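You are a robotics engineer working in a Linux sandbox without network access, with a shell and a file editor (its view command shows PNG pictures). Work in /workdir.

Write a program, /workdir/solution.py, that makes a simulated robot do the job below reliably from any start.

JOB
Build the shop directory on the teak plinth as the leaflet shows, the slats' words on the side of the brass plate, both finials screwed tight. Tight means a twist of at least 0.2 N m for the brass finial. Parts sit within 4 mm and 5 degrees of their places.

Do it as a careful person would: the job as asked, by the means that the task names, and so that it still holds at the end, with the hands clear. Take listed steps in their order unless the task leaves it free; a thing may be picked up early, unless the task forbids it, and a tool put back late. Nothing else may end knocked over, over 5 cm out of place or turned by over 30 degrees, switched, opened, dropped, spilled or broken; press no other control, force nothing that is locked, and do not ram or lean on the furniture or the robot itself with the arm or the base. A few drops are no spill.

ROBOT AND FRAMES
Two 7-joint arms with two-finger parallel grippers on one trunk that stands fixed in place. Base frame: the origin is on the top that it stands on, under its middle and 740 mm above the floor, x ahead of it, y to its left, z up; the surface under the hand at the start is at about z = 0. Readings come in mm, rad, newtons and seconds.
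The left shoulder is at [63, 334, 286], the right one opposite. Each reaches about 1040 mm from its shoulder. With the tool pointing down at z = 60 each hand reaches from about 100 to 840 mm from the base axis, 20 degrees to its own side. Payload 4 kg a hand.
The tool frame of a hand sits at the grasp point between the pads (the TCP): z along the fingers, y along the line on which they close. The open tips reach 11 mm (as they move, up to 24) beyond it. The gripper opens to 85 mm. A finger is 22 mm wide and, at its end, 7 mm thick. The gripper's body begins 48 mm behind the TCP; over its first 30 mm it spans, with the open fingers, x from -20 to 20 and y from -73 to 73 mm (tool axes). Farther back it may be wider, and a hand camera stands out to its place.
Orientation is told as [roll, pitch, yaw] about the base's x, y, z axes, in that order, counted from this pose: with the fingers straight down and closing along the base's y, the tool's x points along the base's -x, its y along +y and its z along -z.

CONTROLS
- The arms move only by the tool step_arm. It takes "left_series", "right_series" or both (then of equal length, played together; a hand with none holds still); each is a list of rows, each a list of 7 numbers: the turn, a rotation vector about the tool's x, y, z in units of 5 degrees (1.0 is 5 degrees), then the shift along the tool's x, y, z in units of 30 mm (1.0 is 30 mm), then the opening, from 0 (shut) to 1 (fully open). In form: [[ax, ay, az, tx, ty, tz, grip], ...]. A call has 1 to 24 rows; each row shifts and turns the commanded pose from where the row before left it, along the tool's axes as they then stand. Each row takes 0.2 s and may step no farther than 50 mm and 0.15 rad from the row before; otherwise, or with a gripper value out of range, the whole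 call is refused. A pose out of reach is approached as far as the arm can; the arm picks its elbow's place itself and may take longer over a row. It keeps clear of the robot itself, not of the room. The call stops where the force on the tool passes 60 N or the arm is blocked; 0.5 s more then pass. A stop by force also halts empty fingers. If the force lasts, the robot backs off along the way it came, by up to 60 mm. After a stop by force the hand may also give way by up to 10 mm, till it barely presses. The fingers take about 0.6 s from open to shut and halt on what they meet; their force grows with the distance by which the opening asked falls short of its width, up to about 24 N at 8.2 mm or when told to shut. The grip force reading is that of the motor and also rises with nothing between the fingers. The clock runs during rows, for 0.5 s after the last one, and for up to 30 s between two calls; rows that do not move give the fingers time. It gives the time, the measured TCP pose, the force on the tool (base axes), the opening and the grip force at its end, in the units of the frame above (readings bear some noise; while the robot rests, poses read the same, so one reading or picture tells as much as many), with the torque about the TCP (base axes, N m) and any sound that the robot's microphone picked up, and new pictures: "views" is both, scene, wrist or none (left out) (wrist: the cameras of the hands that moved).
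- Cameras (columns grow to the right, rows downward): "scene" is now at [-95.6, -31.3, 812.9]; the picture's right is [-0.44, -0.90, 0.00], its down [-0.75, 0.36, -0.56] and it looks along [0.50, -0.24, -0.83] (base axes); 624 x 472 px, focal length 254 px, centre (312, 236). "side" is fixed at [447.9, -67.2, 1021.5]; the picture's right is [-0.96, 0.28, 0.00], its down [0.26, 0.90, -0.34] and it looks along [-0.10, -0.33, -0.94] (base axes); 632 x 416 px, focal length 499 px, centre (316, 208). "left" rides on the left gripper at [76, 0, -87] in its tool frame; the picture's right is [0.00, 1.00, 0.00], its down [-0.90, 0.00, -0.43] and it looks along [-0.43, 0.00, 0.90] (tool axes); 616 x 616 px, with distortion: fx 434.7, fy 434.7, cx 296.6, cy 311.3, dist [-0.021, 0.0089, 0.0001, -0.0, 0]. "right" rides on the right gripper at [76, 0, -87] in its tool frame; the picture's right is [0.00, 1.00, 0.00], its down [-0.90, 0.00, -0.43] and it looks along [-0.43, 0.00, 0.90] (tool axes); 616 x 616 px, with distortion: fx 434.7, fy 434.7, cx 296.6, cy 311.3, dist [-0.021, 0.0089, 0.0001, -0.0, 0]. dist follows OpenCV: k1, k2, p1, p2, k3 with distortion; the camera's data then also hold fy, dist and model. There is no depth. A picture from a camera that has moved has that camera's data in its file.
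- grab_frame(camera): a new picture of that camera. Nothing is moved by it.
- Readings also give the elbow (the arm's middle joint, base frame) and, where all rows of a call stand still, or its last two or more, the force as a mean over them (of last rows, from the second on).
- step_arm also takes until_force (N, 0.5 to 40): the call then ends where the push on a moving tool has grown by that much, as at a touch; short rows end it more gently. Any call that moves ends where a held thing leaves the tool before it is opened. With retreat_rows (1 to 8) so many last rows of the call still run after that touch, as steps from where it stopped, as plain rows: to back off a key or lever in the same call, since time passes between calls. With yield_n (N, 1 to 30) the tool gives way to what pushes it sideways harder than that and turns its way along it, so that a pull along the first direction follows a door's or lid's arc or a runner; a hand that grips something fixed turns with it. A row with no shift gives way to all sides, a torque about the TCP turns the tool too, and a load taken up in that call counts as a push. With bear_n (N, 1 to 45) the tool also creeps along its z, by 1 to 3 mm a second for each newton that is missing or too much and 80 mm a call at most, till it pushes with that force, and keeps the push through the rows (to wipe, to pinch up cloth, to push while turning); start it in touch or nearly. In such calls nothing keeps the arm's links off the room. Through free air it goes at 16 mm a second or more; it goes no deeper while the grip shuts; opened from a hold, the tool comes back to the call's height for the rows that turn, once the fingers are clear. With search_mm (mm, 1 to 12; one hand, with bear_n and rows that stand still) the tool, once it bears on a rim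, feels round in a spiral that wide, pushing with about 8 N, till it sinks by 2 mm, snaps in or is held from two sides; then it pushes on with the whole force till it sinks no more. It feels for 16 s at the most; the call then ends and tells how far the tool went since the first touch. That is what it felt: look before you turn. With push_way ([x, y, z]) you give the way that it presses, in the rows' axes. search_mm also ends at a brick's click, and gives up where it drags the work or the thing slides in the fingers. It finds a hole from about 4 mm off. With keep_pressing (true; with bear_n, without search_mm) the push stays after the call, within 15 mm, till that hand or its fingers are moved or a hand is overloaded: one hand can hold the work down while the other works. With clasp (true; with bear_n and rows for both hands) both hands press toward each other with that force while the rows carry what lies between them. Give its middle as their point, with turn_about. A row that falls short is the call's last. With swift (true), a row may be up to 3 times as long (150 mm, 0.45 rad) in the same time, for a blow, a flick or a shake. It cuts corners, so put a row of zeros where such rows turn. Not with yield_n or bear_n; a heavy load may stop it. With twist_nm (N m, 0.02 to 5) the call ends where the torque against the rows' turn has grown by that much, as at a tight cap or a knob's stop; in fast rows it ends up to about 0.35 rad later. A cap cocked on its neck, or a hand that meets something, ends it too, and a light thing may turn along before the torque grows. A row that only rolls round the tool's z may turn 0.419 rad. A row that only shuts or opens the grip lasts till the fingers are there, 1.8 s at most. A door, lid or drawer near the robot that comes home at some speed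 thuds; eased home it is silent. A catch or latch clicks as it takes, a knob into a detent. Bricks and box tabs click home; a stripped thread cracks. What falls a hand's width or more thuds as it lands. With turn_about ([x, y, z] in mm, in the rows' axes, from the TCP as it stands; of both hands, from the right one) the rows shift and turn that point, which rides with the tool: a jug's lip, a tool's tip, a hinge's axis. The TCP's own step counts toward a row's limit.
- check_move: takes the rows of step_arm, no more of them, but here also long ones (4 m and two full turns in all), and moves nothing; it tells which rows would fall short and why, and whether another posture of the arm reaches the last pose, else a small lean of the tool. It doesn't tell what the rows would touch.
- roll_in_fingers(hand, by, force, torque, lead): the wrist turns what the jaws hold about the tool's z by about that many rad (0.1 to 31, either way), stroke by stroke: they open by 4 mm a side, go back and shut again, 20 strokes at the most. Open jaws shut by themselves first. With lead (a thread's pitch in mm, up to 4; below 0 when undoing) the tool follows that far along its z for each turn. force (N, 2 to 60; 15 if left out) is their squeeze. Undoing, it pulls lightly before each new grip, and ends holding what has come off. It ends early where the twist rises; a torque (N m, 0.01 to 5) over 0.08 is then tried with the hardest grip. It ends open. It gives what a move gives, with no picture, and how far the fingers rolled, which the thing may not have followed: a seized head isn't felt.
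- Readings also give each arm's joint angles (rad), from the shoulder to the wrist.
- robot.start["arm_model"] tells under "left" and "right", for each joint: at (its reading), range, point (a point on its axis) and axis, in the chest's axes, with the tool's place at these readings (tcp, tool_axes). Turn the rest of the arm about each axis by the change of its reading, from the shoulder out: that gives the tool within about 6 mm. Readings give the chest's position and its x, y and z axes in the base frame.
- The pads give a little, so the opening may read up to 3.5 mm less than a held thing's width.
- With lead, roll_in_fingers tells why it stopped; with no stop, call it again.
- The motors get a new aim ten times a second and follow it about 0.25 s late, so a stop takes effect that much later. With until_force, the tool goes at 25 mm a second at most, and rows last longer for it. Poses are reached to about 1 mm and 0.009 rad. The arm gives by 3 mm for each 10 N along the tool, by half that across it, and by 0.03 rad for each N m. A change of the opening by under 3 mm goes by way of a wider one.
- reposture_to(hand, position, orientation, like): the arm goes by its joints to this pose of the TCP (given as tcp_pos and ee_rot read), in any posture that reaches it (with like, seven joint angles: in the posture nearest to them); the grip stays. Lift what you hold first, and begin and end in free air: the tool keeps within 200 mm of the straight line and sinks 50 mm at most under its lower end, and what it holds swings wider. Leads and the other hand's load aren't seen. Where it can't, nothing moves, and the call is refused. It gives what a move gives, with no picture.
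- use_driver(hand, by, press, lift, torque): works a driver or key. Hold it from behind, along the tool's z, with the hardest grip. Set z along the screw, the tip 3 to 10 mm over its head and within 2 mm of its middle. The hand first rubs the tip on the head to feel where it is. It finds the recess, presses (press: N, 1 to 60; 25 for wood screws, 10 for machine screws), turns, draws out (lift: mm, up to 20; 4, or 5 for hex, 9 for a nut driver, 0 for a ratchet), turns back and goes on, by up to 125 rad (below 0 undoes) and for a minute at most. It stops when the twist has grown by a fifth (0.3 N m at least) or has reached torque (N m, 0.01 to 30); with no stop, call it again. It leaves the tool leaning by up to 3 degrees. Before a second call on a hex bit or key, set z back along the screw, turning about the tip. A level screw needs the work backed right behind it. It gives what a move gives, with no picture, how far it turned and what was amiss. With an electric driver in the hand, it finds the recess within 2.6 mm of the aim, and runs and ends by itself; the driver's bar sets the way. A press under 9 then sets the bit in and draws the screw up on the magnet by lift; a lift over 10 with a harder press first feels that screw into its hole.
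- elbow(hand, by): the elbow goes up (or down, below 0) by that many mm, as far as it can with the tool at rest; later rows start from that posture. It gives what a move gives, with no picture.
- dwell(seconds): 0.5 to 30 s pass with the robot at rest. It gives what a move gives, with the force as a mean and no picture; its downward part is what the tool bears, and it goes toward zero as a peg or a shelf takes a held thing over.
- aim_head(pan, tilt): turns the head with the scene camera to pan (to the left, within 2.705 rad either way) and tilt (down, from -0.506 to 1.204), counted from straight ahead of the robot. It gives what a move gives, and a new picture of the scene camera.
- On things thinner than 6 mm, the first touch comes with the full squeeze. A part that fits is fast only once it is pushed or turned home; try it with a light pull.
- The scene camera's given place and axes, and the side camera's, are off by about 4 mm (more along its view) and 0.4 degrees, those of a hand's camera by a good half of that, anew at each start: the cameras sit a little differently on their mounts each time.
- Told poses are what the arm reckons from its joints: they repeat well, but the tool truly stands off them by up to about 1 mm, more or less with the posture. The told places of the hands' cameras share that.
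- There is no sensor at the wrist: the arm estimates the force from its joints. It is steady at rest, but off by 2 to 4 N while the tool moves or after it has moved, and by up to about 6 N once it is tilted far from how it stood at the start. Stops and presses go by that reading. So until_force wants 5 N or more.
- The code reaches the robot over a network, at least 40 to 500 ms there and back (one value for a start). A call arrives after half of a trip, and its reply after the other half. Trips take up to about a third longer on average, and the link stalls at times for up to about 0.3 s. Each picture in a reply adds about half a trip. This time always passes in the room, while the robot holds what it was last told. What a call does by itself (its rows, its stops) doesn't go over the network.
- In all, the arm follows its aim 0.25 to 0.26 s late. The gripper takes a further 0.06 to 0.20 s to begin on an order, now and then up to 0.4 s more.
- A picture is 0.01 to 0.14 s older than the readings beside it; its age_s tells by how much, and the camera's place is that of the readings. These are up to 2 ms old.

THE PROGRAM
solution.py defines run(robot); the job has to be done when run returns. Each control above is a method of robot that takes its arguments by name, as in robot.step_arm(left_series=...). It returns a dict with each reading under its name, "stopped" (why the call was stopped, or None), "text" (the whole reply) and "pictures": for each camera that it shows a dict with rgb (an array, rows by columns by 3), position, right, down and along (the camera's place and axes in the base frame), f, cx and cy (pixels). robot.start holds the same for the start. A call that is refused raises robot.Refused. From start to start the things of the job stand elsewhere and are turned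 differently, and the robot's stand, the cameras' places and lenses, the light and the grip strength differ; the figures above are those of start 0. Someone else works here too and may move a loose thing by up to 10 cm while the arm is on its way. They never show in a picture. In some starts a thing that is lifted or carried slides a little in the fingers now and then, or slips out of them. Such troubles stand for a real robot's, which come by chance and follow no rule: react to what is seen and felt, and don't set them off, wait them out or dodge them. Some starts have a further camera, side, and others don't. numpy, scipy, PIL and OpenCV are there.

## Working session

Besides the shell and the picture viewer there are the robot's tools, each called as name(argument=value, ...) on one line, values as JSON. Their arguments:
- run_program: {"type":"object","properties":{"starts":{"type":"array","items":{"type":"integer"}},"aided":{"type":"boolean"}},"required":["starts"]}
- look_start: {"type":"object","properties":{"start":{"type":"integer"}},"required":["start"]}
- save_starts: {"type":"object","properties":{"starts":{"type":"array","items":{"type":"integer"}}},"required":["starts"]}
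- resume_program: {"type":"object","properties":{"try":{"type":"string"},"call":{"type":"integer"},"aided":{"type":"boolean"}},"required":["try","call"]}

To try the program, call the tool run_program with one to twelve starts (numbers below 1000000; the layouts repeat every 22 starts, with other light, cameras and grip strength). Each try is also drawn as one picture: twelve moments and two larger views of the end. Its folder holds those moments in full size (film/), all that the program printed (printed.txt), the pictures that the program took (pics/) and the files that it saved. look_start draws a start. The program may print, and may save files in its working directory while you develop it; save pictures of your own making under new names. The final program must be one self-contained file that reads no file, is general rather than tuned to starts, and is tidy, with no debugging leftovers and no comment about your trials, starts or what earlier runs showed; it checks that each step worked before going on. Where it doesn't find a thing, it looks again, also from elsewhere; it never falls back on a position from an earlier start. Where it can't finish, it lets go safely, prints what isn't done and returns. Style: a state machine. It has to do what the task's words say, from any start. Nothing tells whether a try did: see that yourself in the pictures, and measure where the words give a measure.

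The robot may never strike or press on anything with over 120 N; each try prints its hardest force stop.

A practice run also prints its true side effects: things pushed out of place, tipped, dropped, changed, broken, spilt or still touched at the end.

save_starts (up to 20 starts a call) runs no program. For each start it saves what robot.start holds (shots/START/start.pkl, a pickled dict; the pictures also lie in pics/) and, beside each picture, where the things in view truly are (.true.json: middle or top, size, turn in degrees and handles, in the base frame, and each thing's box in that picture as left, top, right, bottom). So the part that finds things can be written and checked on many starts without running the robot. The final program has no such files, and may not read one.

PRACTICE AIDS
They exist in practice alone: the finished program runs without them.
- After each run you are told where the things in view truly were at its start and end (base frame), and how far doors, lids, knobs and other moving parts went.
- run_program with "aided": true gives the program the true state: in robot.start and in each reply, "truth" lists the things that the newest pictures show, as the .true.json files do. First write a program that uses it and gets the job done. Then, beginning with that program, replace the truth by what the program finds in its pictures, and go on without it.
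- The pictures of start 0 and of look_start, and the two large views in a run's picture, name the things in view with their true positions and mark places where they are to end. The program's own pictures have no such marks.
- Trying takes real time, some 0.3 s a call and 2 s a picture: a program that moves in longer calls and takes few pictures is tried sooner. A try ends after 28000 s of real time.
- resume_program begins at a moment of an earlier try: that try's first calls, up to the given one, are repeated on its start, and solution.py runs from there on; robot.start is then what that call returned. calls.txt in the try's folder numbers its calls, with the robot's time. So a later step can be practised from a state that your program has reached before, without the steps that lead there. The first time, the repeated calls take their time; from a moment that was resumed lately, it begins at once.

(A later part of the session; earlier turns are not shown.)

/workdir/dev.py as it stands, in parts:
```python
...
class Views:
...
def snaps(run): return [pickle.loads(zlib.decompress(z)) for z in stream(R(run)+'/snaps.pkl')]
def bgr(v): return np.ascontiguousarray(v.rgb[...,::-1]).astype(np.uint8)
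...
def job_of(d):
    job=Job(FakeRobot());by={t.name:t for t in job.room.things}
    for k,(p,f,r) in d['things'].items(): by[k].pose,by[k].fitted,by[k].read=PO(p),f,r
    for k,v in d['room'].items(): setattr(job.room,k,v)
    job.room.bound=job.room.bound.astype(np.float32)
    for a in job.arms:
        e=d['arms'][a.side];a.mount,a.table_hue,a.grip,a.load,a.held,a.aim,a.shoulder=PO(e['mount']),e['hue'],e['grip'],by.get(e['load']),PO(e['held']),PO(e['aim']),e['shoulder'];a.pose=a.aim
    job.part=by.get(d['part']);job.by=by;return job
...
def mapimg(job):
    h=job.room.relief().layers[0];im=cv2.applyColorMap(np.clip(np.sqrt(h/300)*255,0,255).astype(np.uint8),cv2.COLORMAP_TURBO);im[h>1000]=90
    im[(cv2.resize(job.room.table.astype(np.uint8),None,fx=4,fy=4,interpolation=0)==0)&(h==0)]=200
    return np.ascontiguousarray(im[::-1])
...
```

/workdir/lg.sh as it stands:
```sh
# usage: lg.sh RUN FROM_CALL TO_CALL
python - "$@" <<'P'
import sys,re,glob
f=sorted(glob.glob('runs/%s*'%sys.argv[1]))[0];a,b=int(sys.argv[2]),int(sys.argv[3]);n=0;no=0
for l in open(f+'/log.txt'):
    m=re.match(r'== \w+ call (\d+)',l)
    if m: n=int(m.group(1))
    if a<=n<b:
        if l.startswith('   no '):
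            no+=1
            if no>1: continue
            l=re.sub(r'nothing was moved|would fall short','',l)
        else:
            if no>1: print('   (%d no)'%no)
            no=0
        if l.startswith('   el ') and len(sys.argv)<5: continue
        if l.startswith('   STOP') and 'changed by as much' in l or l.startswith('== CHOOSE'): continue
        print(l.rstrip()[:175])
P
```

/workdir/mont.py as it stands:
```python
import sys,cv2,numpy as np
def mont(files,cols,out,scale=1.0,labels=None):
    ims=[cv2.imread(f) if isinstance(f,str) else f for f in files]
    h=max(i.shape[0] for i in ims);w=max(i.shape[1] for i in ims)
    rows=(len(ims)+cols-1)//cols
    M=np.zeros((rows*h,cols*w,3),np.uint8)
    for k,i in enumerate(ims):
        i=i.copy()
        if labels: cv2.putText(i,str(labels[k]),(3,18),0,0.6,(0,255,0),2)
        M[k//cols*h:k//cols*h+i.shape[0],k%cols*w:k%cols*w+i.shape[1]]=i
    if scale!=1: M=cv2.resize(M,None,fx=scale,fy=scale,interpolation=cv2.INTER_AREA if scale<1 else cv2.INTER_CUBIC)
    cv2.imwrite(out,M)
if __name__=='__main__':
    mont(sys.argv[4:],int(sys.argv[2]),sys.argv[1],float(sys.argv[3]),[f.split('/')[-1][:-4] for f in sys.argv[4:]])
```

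```bash
cd /workdir
sh lg.sh 019_start1 0 102 | cut -c1-190; python - <<'E'
from dev import *
V=Views('019_start1');vs=V[range(6)];j=job_of(snaps('019_start1')[1])
mont([bgr(v) for v in vs]+[mapimg(j)]+[bgr(V[8])],4,'tmp/a.png',0.7)
E
```

```text
== TAKE_STOCK call 0 t=0 cpu=0
  SURVEY
   view 0 call 3 left [208.2  26.1 450.6] lean34 roll0
   view 1 call 21 right [  30.4 -673.3  450.2] lean34 roll-0
   view 2 call 21 right [  30.4 -673.3  450.2] lean34 roll-0
   view 3 call 21 right [  30.4 -673.3  450.2] lean34 roll-0
   view 4 call 21 right [  30.4 -673.3  450.2] lean34 roll-0
   view 5 call 21 right [  30.4 -673.3  450.2] lean34 roll-0
  stock plinth [ 135.9 -538.9   19.5] y100.2 t0.0 +z
  stock slat rack [  55.8 -186.4    8.5] y166.0 t0.0 +z
  stock post holder [ 253.9 -836.2   16. ] y116.7 t0.0 +z
  stock first post [ 232.4 -792.9  100. ] y28.6 t0.0 +z
  stock second post [ 268.1 -864.2  100. ] y27.6 t0.0 +z
  stock blue slat [  35.3 -179.9   21. ] y76.4 t0.0 +z
  stock yellow slat [ -48.7 -161.6   21. ] y76.9 t0.0 +z
  stock green slat [ 157.6 -208.9   21. ] y76.4 t0.0 +z
  stock white slat [  75.6 -190.6   21. ] y76.4 t0.0 +z
  stock red slat [  -6.2 -171.1   21. ] y76.2 t0.0 +z
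  stock black slat [ 118.3 -191.5   21. ] y76.3 t0.0 +z
  stock top rail [   4.8 -673.2   46. ] y94.8 t0.0 +z
  stock first finial [ 116.4 -728.5   12. ] y-19.1 t0.0 +z
  stock second finial [  93.5 -819.5   12. ] y9.7 t0.0 +z
== FIND_PLINTH call 23 t=33 cpu=9
   view 6 call 26 right [ 196.3 -503.3  235.1] lean9 roll69
   view 7 call 30 right [  67.5 -551.2  234.2] lean9 roll-70
  fit plinth [ 134.4 -537.2   19.5] y99.5 t0.0 +z like 0.58 from [ 135.9 -538.9   19.5] y100.2 t0.0 +z TRUE teak plinth d[ 0.4 -0.2 -0.5] y-80.0 t0
== LOCATE call 30 t=52 cpu=10 first post
   view 8 call 33 right [ 240.8 -780.5  260.1] lean6 roll-53
   view 9 call 36 right [ 217.8 -789.4  260.1] lean6 roll53
  fit first post [ 383.1 -698.    11. ] y7.4 t0.0 -x like 0.37 from [ 232.4 -792.9  100. ] y28.6 t0.0 +z TRUE post holder d[133.1 130.   -5. ] y-63.0 t0
   view 10 call 39 right [ 365.  -801.2  335.1] lean6 roll-41
  fit first post [ 398.2 -702.2   17. ] y7.4 t0.0 -x like 0.57 from [ 383.1 -698.    11. ] y7.4 t0.0 -x TRUE post holder d[148.2 125.8   1. ] y-63.0 t0
== PLAN call 39 t=66 cpu=12 first post
== REGRASP call 39 t=66 cpu=12 first post
## 39 Trouble: no hand can get at the first post.
== RECOVER call 39 t=66 cpu=12 first post
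== FIND_PLINTH call 39 t=66 cpu=12 first post
   view 11 call 42 right [  65.4 -549.   235.1] lean9 roll-70
   view 12 call 46 right [ 195.  -502.5  234.6] lean9 roll69
  fit plinth [ 134.2 -537.8   19.5] y-80.6 t0.0 +z like 0.59 from [ 134.4 -537.2   19.5] y-80.5 t0.0 +z TRUE teak plinth d[ 0.2 -0.8 -0.5] y-80.0 t0
== LOCATE call 46 t=78 cpu=13 first post
   view 13 call 50 right [ 303.5 -657.9  341.4] lean6 roll-150
   view 14 call 54 right [ 401.  -735.2  194.3] lean6 roll-34
  fit first post [ 390.5 -709.2   23.9] y7.4 t0.0 -x like 0.42 from [ 398.2 -702.2   17. ] y7.4 t0.0 -x TRUE post holder d[140.5 118.8   7.9] y-63.0 t0
== PLAN call 54 t=94 cpu=14 first post
== REGRASP call 54 t=94 cpu=14 first post
  pick right first post grasp [-12.2  -0.  -57.6] lean52
   TEXT 59 stops so far: 1, the hardest at 80 N
   STOP 59 stopped in row 3 (right hand): the force on the tool passed its limit at 80 N (the reading
## 59 Trouble: the right arm did not get where it should (stopped in row 3 (right hand): the force on the tool passed its limit at 80 N (the readings are from after the stop);
== RECOVER call 59 t=103 cpu=15 first post
== FIND_PLINTH call 59 t=103 cpu=15 first post
   TEXT 61 stops so far: 1, the hardest at 80 N
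   TEXT 62 stops so far: 1, the hardest at 80 N
   view 15 call 63 right [  61.4 -551.5  226.7] lean12 roll-66
   TEXT 65 stops so far: 1, the hardest at 80 N
   TEXT 66 stops so far: 1, the hardest at 80 N
   view 16 call 67 right [ 194.5 -504.8  235.1] lean9 roll69
  fit plinth [ 134.4 -538.    19.5] y-80.5 t0.0 +z like 0.55 from [ 134.2 -537.8   19.5] y-80.6 t0.0 +z TRUE teak plinth d[ 0.4 -1.  -0.5] y-80.0 t0
== LOCATE call 67 t=119 cpu=15 first post
   TEXT 69 stops so far: 1, the hardest at 80 N
   TEXT 70 stops so far: 1, the hardest at 80 N
   view 17 call 71 right [ 393.7 -743.5  202.4] lean6 roll-30
   TEXT 73 stops so far: 1, the hardest at 80 N
   view 18 call 74 right [ 294.2 -669.2  348.9] lean6 roll-145
  fit first post [ 415.7 -713.4   27.5] y7.4 t0.0 -x like 0.46 from [ 390.5 -709.2   23.9] y7.4 t0.0 -x TRUE post holder d[165.7 114.6  11.5] y-63.0 t0
== PLAN call 74 t=132 cpu=17 first post
== REGRASP call 74 t=132 cpu=17 first post
  pick right first post grasp [-12.2  -0.  -71.6] lean52
   TEXT 78 stops so far: 1, the hardest at 80 N
   TEXT 79 stops so far: 2, the hardest at 97 N
   STOP 79 stopped in row 14 (right hand): the force on the tool passed its limit at 97 N (the readin
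## 79 Trouble: the right arm did not get where it should (stopped in row 14 (right hand): the force on the tool passed its limit at 97 N (the readings are from after the stop)
== RECOVER call 79 t=143 cpu=17 first post
== FIND_PLINTH call 79 t=143 cpu=17 first post
   TEXT 81 stops so far: 2, the hardest at 97 N
   TEXT 82 stops so far: 2, the hardest at 97 N
   view 19 call 83 right [  60.6 -552.7  227.5] lean12 roll-65
   TEXT 85 stops so far: 2, the hardest at 97 N
   TEXT 86 stops so far: 2, the hardest at 97 N
   view 20 call 87 right [ 196.4 -504.4  234.7] lean9 roll68
  fit plinth [ 134.1 -537.9   19.5] y-80.6 t0.0 +z like 0.57 from [ 134.4 -538.    19.5] y-80.5 t0.0 +z TRUE teak plinth d[ 0.1 -0.9 -0.5] y-80.0 t0
== LOCATE call 87 t=159 cpu=18 first post
   TEXT 89 stops so far: 2, the hardest at 97 N
   TEXT 90 stops so far: 2, the hardest at 97 N
   view 21 call 91 right [ 420.7 -745.7  204.8] lean6 roll-30
   TEXT 93 stops so far: 2, the hardest at 97 N
   TEXT 94 stops so far: 2, the hardest at 97 N
   view 22 call 95 right [ 469.8 -624.   353.2] lean6 roll90
  fit first post [ 444.8 -685.4   11. ] y36.9 t0.0 -x like 0.30 from [ 415.7 -713.4   27.5] y7.4 t0.0 -x TRUE directory leaflet d[  44.8 -182.4 -122. ] y-77.0 t0
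== PLAN call 95 t=174 cpu=19 first post
== REGRASP call 95 t=174 cpu=19 first post
  pick right first post grasp [-22.4   0.   59.4] lean38
   TEXT 99 stops so far: 2, the hardest at 97 N
   view 23 call 100 right [ 364.4 -737.2   80.8] lean38 roll107
## 100 Trouble: the first post is no longer where it was.
== RECOVER call 100 t=181 cpu=19 first post
   TEXT 101 stops so far: 2, the hardest at 97 N
   TEXT 102 stops so far: 2, the hardest at 97 N
```

View /workdir/tmp/a.png

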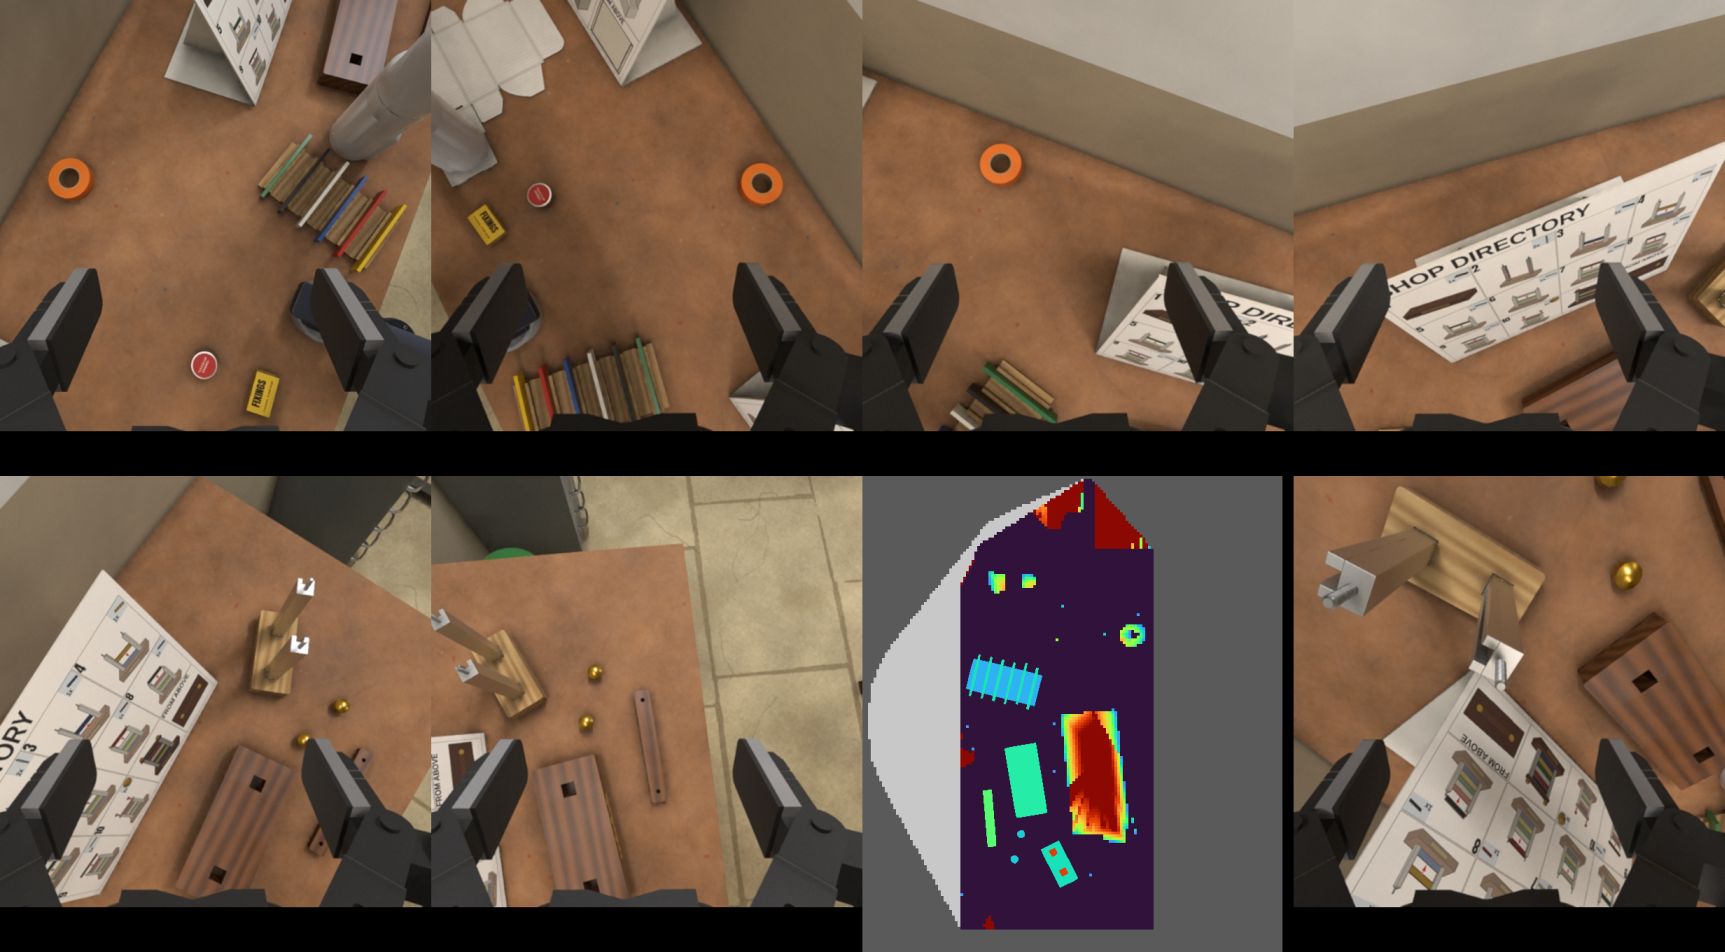

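```bash
cd /workdir && wc -l src/*.py && ls && ls runs | tail -30
```

```text
  136 src/a_geom.py
  228 src/b_view.py
   81 src/c_hand.py
  122 src/d_find.py
  400 src/e_parts.py
  108 src/f_room.py
  190 src/g_arm.py
  362 src/h_work.py
  263 src/i_job.py
 1890 total
__pycache__
base.py
build.sh
calib_fit.py
dbg.py
dev.py
ed.py
ex.py
ex_lib.py
ex_railfin.py
ex_slats.py
exlib.py
explore1.py
leafchk.py
lg.sh
mkres.py
mont.py
old
pics
quiet.py
runs
shots
solution.py
src
start0
summ.py
t1.py
t10.py
t11.py
t12.py
t13.py
t14.py
t2.py
t3.py
t4.py
t5.py
t6.py
t7.py
t8.py
t9.py
tmp
viz.py
008_start11
008_start12
008_start17
008_start19
008_start2
008_start3
008_start5
008_start7
008_start9
009_start0
010_start0
011_start0
012_start0
013_start2
013_start5
013_start7
013_start9
014_start5
015_start7
016_start5
017_start5
018_start0
018_start5
019_start0
019_start1
019_start13
019_start2
019_start4
019_start9
020_start0
```

```bash
cd /workdir && cat src/a_geom.py src/b_view.py src/c_hand.py
```

```text
import copy
import enum
import functools
import itertools
import math

import cv2
import numpy as np
from scipy.ndimage import maximum_filter1d
from scipy.spatial.transform import Rotation

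# ---------------------------------------------------------------- geometry

UP = np.array([0.0, 0.0, 1.0])
TOOL_DOWN = np.diag([-1.0, 1.0, -1.0])


def vec(*values):
    return np.array(values, float)


def norm(v):
    return float(np.linalg.norm(v))


def unit(v):
    return np.asarray(v, float) / norm(v)


def wrap(angle, period=2 * math.pi):
    return (angle + period / 2) % period - period / 2


def heading(v):
    return math.atan2(v[1], v[0])


def direction(yaw):
    return vec(math.cos(yaw), math.sin(yaw), 0)


def at_height(point, z):
    return vec(point[0], point[1], z)


def angle_between(a, b):
    return math.acos(max(-1.0, min(1.0, float(np.dot(a, b)) / (norm(a) * norm(b)))))


def turn(rotvec):
    return cv2.Rodrigues(np.array(rotvec, float))[0]


def turn_onto(a, b):
    """The smallest turn that lays the direction a along b."""
    axis = np.cross(a, b)
    if norm(axis) < 1e-6:
        axis = np.cross(a, np.roll(a, 1) * [1, 2, 3])
    return turn(unit(axis) * angle_between(a, b))


def rotvec_of(matrix):
    return Rotation.from_matrix(matrix).as_rotvec()


class Pose:
    """A rigid frame: origin p in mm and axes R as columns."""

    def __init__(self, p=(0, 0, 0), R=None):
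        self.p = np.array(p, float)
        self.R = np.eye(3) if R is None else np.array(R, float)

    @staticmethod
    def upright(p, yaw):
        return Pose(p, turn(UP * yaw))

    def __matmul__(self, other):
        if isinstance(other, Pose):
            return Pose(self.p + self.R @ other.p, self.R @ other.R)
        return np.asarray(other, float) @ self.R.T + self.p

    def inverse(self):
        return Pose(-self.R.T @ self.p, self.R.T)

    def shifted(self, by):
        return Pose(self.p + by, self.R)

    def nudged(self, step):
        """Moved by a shift (mm) and a rotation vector, both along its own axes."""
        return self @ Pose(step[:3], turn(step[3:]))

    def turned(self, rotvec, about):
        """Turned by a rotation vector about a point, both in the parent frame."""
        R = turn(rotvec)
        return Pose(about + R @ (self.p - about), R @ self.R)

    def toward(self, other, share):
        return Pose(self.p + share * (other.p - self.p), turn(share * rotvec_of(other.R @ self.R.T)) @ self.R)

    def backed(self, by):
        """Drawn back along its own z."""
        return self.shifted(-by * self.R[:, 2])

    def angle_to(self, other):
        return math.acos(max(-1.0, min(1.0, (np.sum(self.R * other.R) - 1) / 2)))

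    @property
    def top(self):
        """The one of its six axis directions that points most nearly up."""
        axis = np.abs(self.R[2]).argmax()
        return np.eye(3)[axis] * np.sign(self.R[2, axis])

    @property
    def tilt(self):
        return angle_between(self.R @ self.top, UP)

    def levelled(self):
        return Pose(self.p, turn_onto(self.R @ self.top, UP) @ self.R)

    @property
    def yaw(self):
        return heading(self.R[:, 0])

    @property
    def lean(self):
        """For a tool: how far its fingers point from straight down."""
        return angle_between(self.R[:, 2], -UP)


def tool_down(p, side, lean=0.0):
    """A tool pose with the fingers down and the camera toward the heading side.

    A positive lean swings the wrist away from the camera, which then looks more steeply down.
    """
    return Pose(p, turn(UP * (side + math.pi)) @ TOOL_DOWN @ turn([0, lean, 0]))


# ---------------------------------------------------------------- pictures

CAMERA_TILT = math.asin(0.4304)
CAMERA_MOUNT = Pose([76, 0, -87], np.array([
    [0, 1, 0],
    [-math.cos(CAMERA_TILT), 0, -math.sin(CAMERA_TILT)],
    [-math.sin(CAMERA_TILT), 0, math.cos(CAMERA_TILT)]]).T)

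TABLE_HUE = vec(0.31, -0.32)


def above(value, edge, blur=0.03):
    return np.clip((value - edge) / (2 * blur) + 0.5, 0, 1)


def hue_and_level(rgb):
    """The logarithms of red and blue against green, and of green itself."""
    level = np.log(cv2.GaussianBlur(rgb, (0, 0), 0.9) + 4)
    return level[..., [0, 2]] - level[..., 1:2], level[..., 1]


def commonest_hue(hues, guess, reach):
    bins = np.arange(-reach, reach + 0.005, 0.01)
    counts = cv2.GaussianBlur(np.histogram2d(*(hues - guess).T, (bins, bins))[0], (0, 0), 1.5)
    if counts.sum() <= 0.08 * len(hues):
        return guess
    return guess + bins[list(np.unravel_index(counts.argmax(), counts.shape))] + 0.005


def colour_maps(rgb, free, table_hue):
    """How much each pixel looks like each colour, from 0 to 1. The table serves as the grey card."""
    hue, level = hue_and_level(rgb)
    hue = hue - commonest_hue(hue[free > 0], table_hue, 0.04)
    bare = 1 - above(np.linalg.norm(hue, axis=2), 0.06, 0.015)
    light = level - np.median(level[bare * free >= min(0.5, (bare * free).max())])
    red, blue = hue[..., 0] + TABLE_HUE[0], hue[..., 1] + TABLE_HUE[1]
    grey = 1 - above(np.hypot(red - 0.02, blue), 0.15)
    maps = {
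        "bare": bare,
        "grey": grey,
        "white": grey * above(light, 0.1, 0.2),
        "black": grey * (1 - above(light, 0.35, 0.1)),
        "red": above(red, 0.36) * above(blue, -0.2),
        "yellow": above(-blue, 0.45) * (1 - above(red, 0.3)),
        "green": above(-red, 0.1) * (1 - above(blue, 0.0)),
        "blue": above(blue, 0.13) * (1 - above(red, 0.05)),
        "brass": above(-blue - 0.6 * red, 0.38, 0.05) * above(red, 0.05),
        "teak": np.maximum(above(blue, -0.27) * above(-blue, 0.04) * above(red, 0.16) * (1 - above(red, 0.38)),
                           above(red, 0.42) * above(-blue, 0.25) * above(-light, 0.4, 0.1)),
        "pine": above(-hue[..., 0], 0.04, 0.015) * above(hue[..., 0], -0.14) * (1 - above(abs(hue[..., 1]), 0.12)),
        "light": light,
    }
    return {name: np.asarray(image, np.float32) for name, image in maps.items()}


class View:
    """A picture with its camera. A hand camera's view also knows the tool's pose."""

    def __init__(self, picture, mount=None, opening=None, table_hue=TABLE_HUE):
        self.table_hue = table_hue
        self.rgb = np.asarray(picture["rgb"], np.float32)[..., :3]
        axes = np.array([picture["right"], picture["down"], picture["along"]], float).T
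        self.camera = Pose(picture["position"], turn(rotvec_of(axes)))
        self.focal = vec(picture["f"], picture.get("fy", picture["f"]))
        self.centre = vec(picture["cx"], picture["cy"])
        self.dist = np.array(picture.get("dist", np.zeros(5)), float)
        self.tone = cv2.GaussianBlur(np.log(self.rgb + 20), (0, 0), 0.6)
        self.free = np.ones(self.rgb.shape[:2], np.float32)
        if mount is not None:
            self.tool = self.camera @ CAMERA_MOUNT.inverse()
            self.camera = self.tool @ mount
            if opening is not None:
                for corners in finger_hulls(opening):
                    self.hide(self.tool @ corners)

    def maps(self):
        return colour_maps(self.rgb, self.free, self.table_hue)

    def from_tool(self):
        """The same view with the tool's frame in place of the room's."""
        view = copy.copy(self)
        view.camera = self.tool.inverse() @ self.camera
        return view

    def project(self, points):
        local = (np.asarray(points, float) - self.camera.p) @ self.camera.R
        xy = local[..., :2] / np.maximum(local[..., 2:], 1e-3)
        r2 = np.minimum((xy ** 2).sum(-1, keepdims=True), 4.0)
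        return self.centre + self.focal * xy * (1 + self.dist[0] * r2 + self.dist[1] * r2 ** 2)

    def ray(self, pixel):
        bent = (np.asarray(pixel, float) - self.centre) / self.focal
        xy = bent
        for _ in range(3):
            r2 = xy @ xy
            xy = bent / (1 + self.dist[0] * r2 + self.dist[1] * r2 ** 2)
        return unit(self.camera.R @ [xy[0], xy[1], 1])

    def on_level(self, pixel, z):
        ray = self.ray(pixel)
        return self.camera.p + ray * (z - self.camera.p[2]) / ray[2]

    def hide(self, corners):
        """Leaves out of all measurements what a convex body covers."""
        pixels = np.clip(self.project(corners), -5000, 5000).astype(np.int32)
        cv2.fillConvexPoly(self.free, cv2.convexHull(pixels), 0.0)

    def sample(self, image, pixels):
        pixels = np.clip(pixels, -5000, 5000).astype(np.float32)
        grid = pixels.reshape(-1, pixels.shape[-2], 2)
        values = cv2.remap(image, grid[..., 0], grid[..., 1], cv2.INTER_LINEAR)
        return values.reshape(pixels.shape[:-1] + image.shape[2:])

    def read(self, colour, points):
        """A colour map's values at points in the room, and which of these are in sight."""
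        pixels = self.project(points)
        return self.sample(self.maps[colour], pixels), self.sample(self.free, pixels) > 0.99


class Edges:
    """Straight edges of a part, cut into pieces of a few points each."""

    POINTS = 6

    def __init__(self, segments, piece=8.0, dark=0):
        """Each segment is (start, end), followed by the normals of the faces that may show it.

        With dark = 1 the picture is known to get darker along the last normal, with -1 lighter.
        """
        points, along, faces = [], [], []
        for start, end, *normals in segments:
            start, end = np.array(start, float), np.array(end, float)
            count = max(1, round(norm(end - start) / piece))
            share = (np.arange(count * self.POINTS) + 0.5) / (count * self.POINTS)
            points.append((start + share[:, None] * (end - start)).reshape(count, self.POINTS, 3))
            along += [unit(end - start)] * count
            faces += [[normals[0], normals[-1]] if normals else np.zeros((2, 3))] * count
        self.points = np.concatenate(points)
        self.along = np.array(along)
        self.faces = np.array(faces, float)
        self.darker = dark * self.faces[:, 1]

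    def __add__(self, other):
        both = copy.copy(self)
        for name in ("points", "along", "faces", "darker"):
            setattr(both, name, np.concatenate([getattr(self, name), getattr(other, name)]))
        return both

    def facing(self, eye):
        sight = eye - self.points.mean(1)
        sight /= np.linalg.norm(sight, axis=1, keepdims=True)
        return (np.einsum("nkj,nj->nk", self.faces, sight).max(1) > 0.03) | ~self.faces.any((1, 2))


def edge_profiles(view, edges, pose, reach):
    """For each piece in sight: its index, its normal in the picture and the contrast along that."""
    points = pose @ edges.points
    pixels = view.project(points)
    along, darker = (view.project(points.mean(1) + 0.1 * way @ pose.R.T) - view.project(points.mean(1))
                     for way in (edges.along, edges.darker))
    normal = along[:, ::-1] * [1, -1] / (np.linalg.norm(along, axis=1, keepdims=True) + 1e-9)
    shown = (view.sample(view.free, pixels).min(1) > 0.99) & edges.facing(pose.inverse() @ view.camera.p)
    index = np.flatnonzero(shown)
    offsets = np.arange(-2 * round(reach) - 4, 2 * round(reach) + 5) / 2
    if not len(index):
        return index, normal[index], offsets[2:-2], np.zeros((0, len(offsets) - 4))
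    probes = pixels[index, :, None] + normal[index, None, None] * offsets[:, None]
    profile = view.sample(view.tone, probes).mean(1)
    usable = view.sample(view.free, probes).min(1) > 0.99
    step = profile[:, 4:] - profile[:, :-4]
    right_way = np.sign((darker * normal).sum(1))[index, None] * step.sum(2) <= 0
    contrast = np.linalg.norm(step, axis=2) * (usable[:, 4:] & usable[:, :-4] & right_way)
    return index, normal[index], offsets[2:-2], contrast


def edge_score(view, edges, pose, reach=1, full=0.25):
    """How well a picture bears out the edges at a pose, from 0 to 1."""
    index, _, _, contrast = edge_profiles(view, edges, pose, reach)
    if len(index) < 4:
        return 0.0
    return float(np.tanh(contrast.max(1) / full).mean())


def fit_edges(views, edges, pose, sigma, reaches=(6, 4, 2, 2), faint=0.04):
    """Pulls a pose onto the edges in the pictures.

    sigma tells how far each of the six freedoms (along the part's axes) may go; 0 locks it.
    Returns the pose and the share of the pieces in sight that lie on an edge.
    """
    sigma = np.array(sigma, float)
    loose = np.flatnonzero(sigma)
    basis = np.eye(6)[:, loose] * sigma[loose]
    state = np.zeros(len(loose))
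    middles = edges.points.mean(1)
    share = 0.0
    for reach in reaches:
        current = pose.nudged(basis @ state)
        slopes, gaps, weights = [], [], []
        for view in views:
            index, normal, offsets, contrast = edge_profiles(view, edges, current, reach)
            if not len(index):
                continue
            inner = contrast[:, 1:-1]
            peaks = (inner >= contrast[:, :-2]) & (inner >= contrast[:, 2:])
            appeal = np.sqrt(inner) * peaks * np.exp(-0.5 * (offsets[1:-1] / reach) ** 2)
            best = appeal.argmax(1) + 1
            before, top, after = (contrast[np.arange(len(index)), best + k] for k in (-1, 0, 1))
            found = (appeal.max(1) > 0) & (top > faint)
            gaps.append(offsets[best] + 0.25 * (after - before) / (2 * top - before - after + 1e-6) * found)
            weights.append(found * np.tanh(top / (4 * faint)))
            here = view.project(current @ middles[index])
            slopes.append(np.stack([
                ((view.project(pose.nudged(basis @ (state + 0.01 * e)) @ middles[index]) - here)
                 * normal).sum(1) / 0.01 for e in np.eye(len(loose))], 1))
        if not gaps:
            return pose, 0.0
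        slopes, gaps, weights = np.concatenate(slopes), np.concatenate(gaps), np.concatenate(weights)
        step = np.zeros(len(loose))
        for scale in np.geomspace(reach, max(0.5, reach / 6), 8):
            trust = weights / (1 + ((gaps - slopes @ step) / scale) ** 2) ** 2 / 0.5 ** 2
            step = np.linalg.solve(slopes.T @ (slopes * trust[:, None]) + np.eye(len(loose)),
                                   slopes.T @ (trust * gaps) - state)
        state += step
        share = float(((np.abs(gaps - slopes @ step) < 1.0) & (weights > 0)).mean())
    return pose.nudged(basis @ state), share


# ---------------------------------------------------------------- the gripper as its camera sees it

FULL_OPENING = 85.2


def box(xs, ys, zs):
    return np.array(list(itertools.product(xs, ys, zs)), float)


def tip_reach(opening):
    """How far the fingertips stand beyond the TCP."""
    return float(np.interp(opening, [0, 22, 45, 65, FULL_OPENING], [24, 23.8, 21.8, 17.8, 10.6]))


def finger_hulls(opening):
    """Convex bodies, in the tool frame, that cover the gripper with a small margin."""
    tip, gap = tip_reach(opening), opening / 2
    hulls = [box([-22, 22], [-40, 40], [-48, -80])]
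    for side in (-1, 1):
        hulls.append(box([-12, 12], [side * (gap - 0.8), side * (gap + 8)], [tip + 0.5, tip - 40]))
        hulls.append(box([-9, 9], [side * (gap + 6), side * (gap + 15)], [tip - 4, tip - 45]))
        hulls.append(np.vstack([box([-20, 20], [side * (gap + 1), side * (gap + 30)], [tip - 38]),
                                box([-20, 20], [side * 3, side * 75], [-75])]))
    return hulls


def pad_edges():
    """The edges of the fully open pads, in the tool frame."""
    segments = []
    for side in (-1, 1):
        face, rubber, back = (side * (FULL_OPENING / 2 + depth) for depth in (0, 1.37, 6.48))
        segments += [((7, face, 10.64), (-7, face, 10.64)),
                     ((-11, face, 4), (-11, face, -19)),
                     ((11, back, 3), (11, back, -25)),
                     ((11, rubber, 6), (11, rubber, -25)),
                     ((8.43, rubber, 10.64), (8.43, back - side * 0.5, 10.64)),
                     ((11, rubber + side * 0.6, -26.9), (11, back - side * 0.5, -26.9))]
    return Edges(segments, 4)


def find_mount(picture):
    """The camera's true place on its hand, from a picture of the open pads, or None."""
    view, pads = View(picture, CAMERA_MOUNT), pad_edges()
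    shifts = itertools.product(np.arange(-7.5, 8, 1.5), np.arange(-6, 6.5, 1.0), np.arange(-10, 11, 2.0))
    guesses = sorted((view.tool.nudged(vec(*shift, 0, 0, 0)) for shift in shifts),
                     key=lambda tool: -edge_score(view, pads, tool, 1.5))
    fits = [fit_edges([view], pads, tool, [3, 3, 3, 0.004, 0.004, 0.004], (5, 3, 2, 2, 2))
            for tool in guesses[:8]]
    tool, share = max(fits, key=lambda fit: fit[1])
    return tool.inverse() @ view.camera if share > 0.85 else None


def find_table_hue(pictures, mount):
    """The hue of the table in front of the trunk, as this camera renders it."""
    spots = box(np.arange(120, 450, 6), np.arange(-480, 0, 6), [0])
    hues = []
    for picture in pictures:
        view = View(picture, mount, FULL_OPENING)
        pixels = view.project(spots)
        hues.append(view.sample(hue_and_level(view.rgb)[0], pixels)[view.sample(view.free, pixels) > 0.99])
    return commonest_hue(np.concatenate(hues), TABLE_HUE, 0.6)


@functools.lru_cache(maxsize=None)
def hand_points(opening):
    """Points on the hand and wrist, in the tool frame, for judging clearances."""
    tip, gap = tip_reach(opening), opening / 2
    points = []
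    for side in (-1, 1):
        points += [box([-9, 0, 9], [side * gap, side * (gap + 7)], [tip]),
                   box([-11, 0, 11], [side * gap, side * (gap + 7)], [tip - 5, tip - 14]),
                   box([-11, 11], [side * gap, side * (gap + 15)], [tip - 24, tip - 36]),
                   box([-20, 0, 20], [side * (gap + 10), side * (gap + 28)], [tip - 48]),
                   box([-20, 0, 20], [side * 12, side * 38, side * max(63, gap + 31)], [-48, -75])]
    points += [box([-51, -35], [-20, 0, 20], [-82, -118]),
               box([62, 80, 98], [-22, 0, 22], [-82, -113]),
               box([87], [-45, 0, 45], [-135, -162])]
    points += [[vec(0, 0, -height) + 46 * direction(k * math.pi / 4) for k in range(8)]
               for height in range(115, 370, 50)]
    return np.vstack(points)
```

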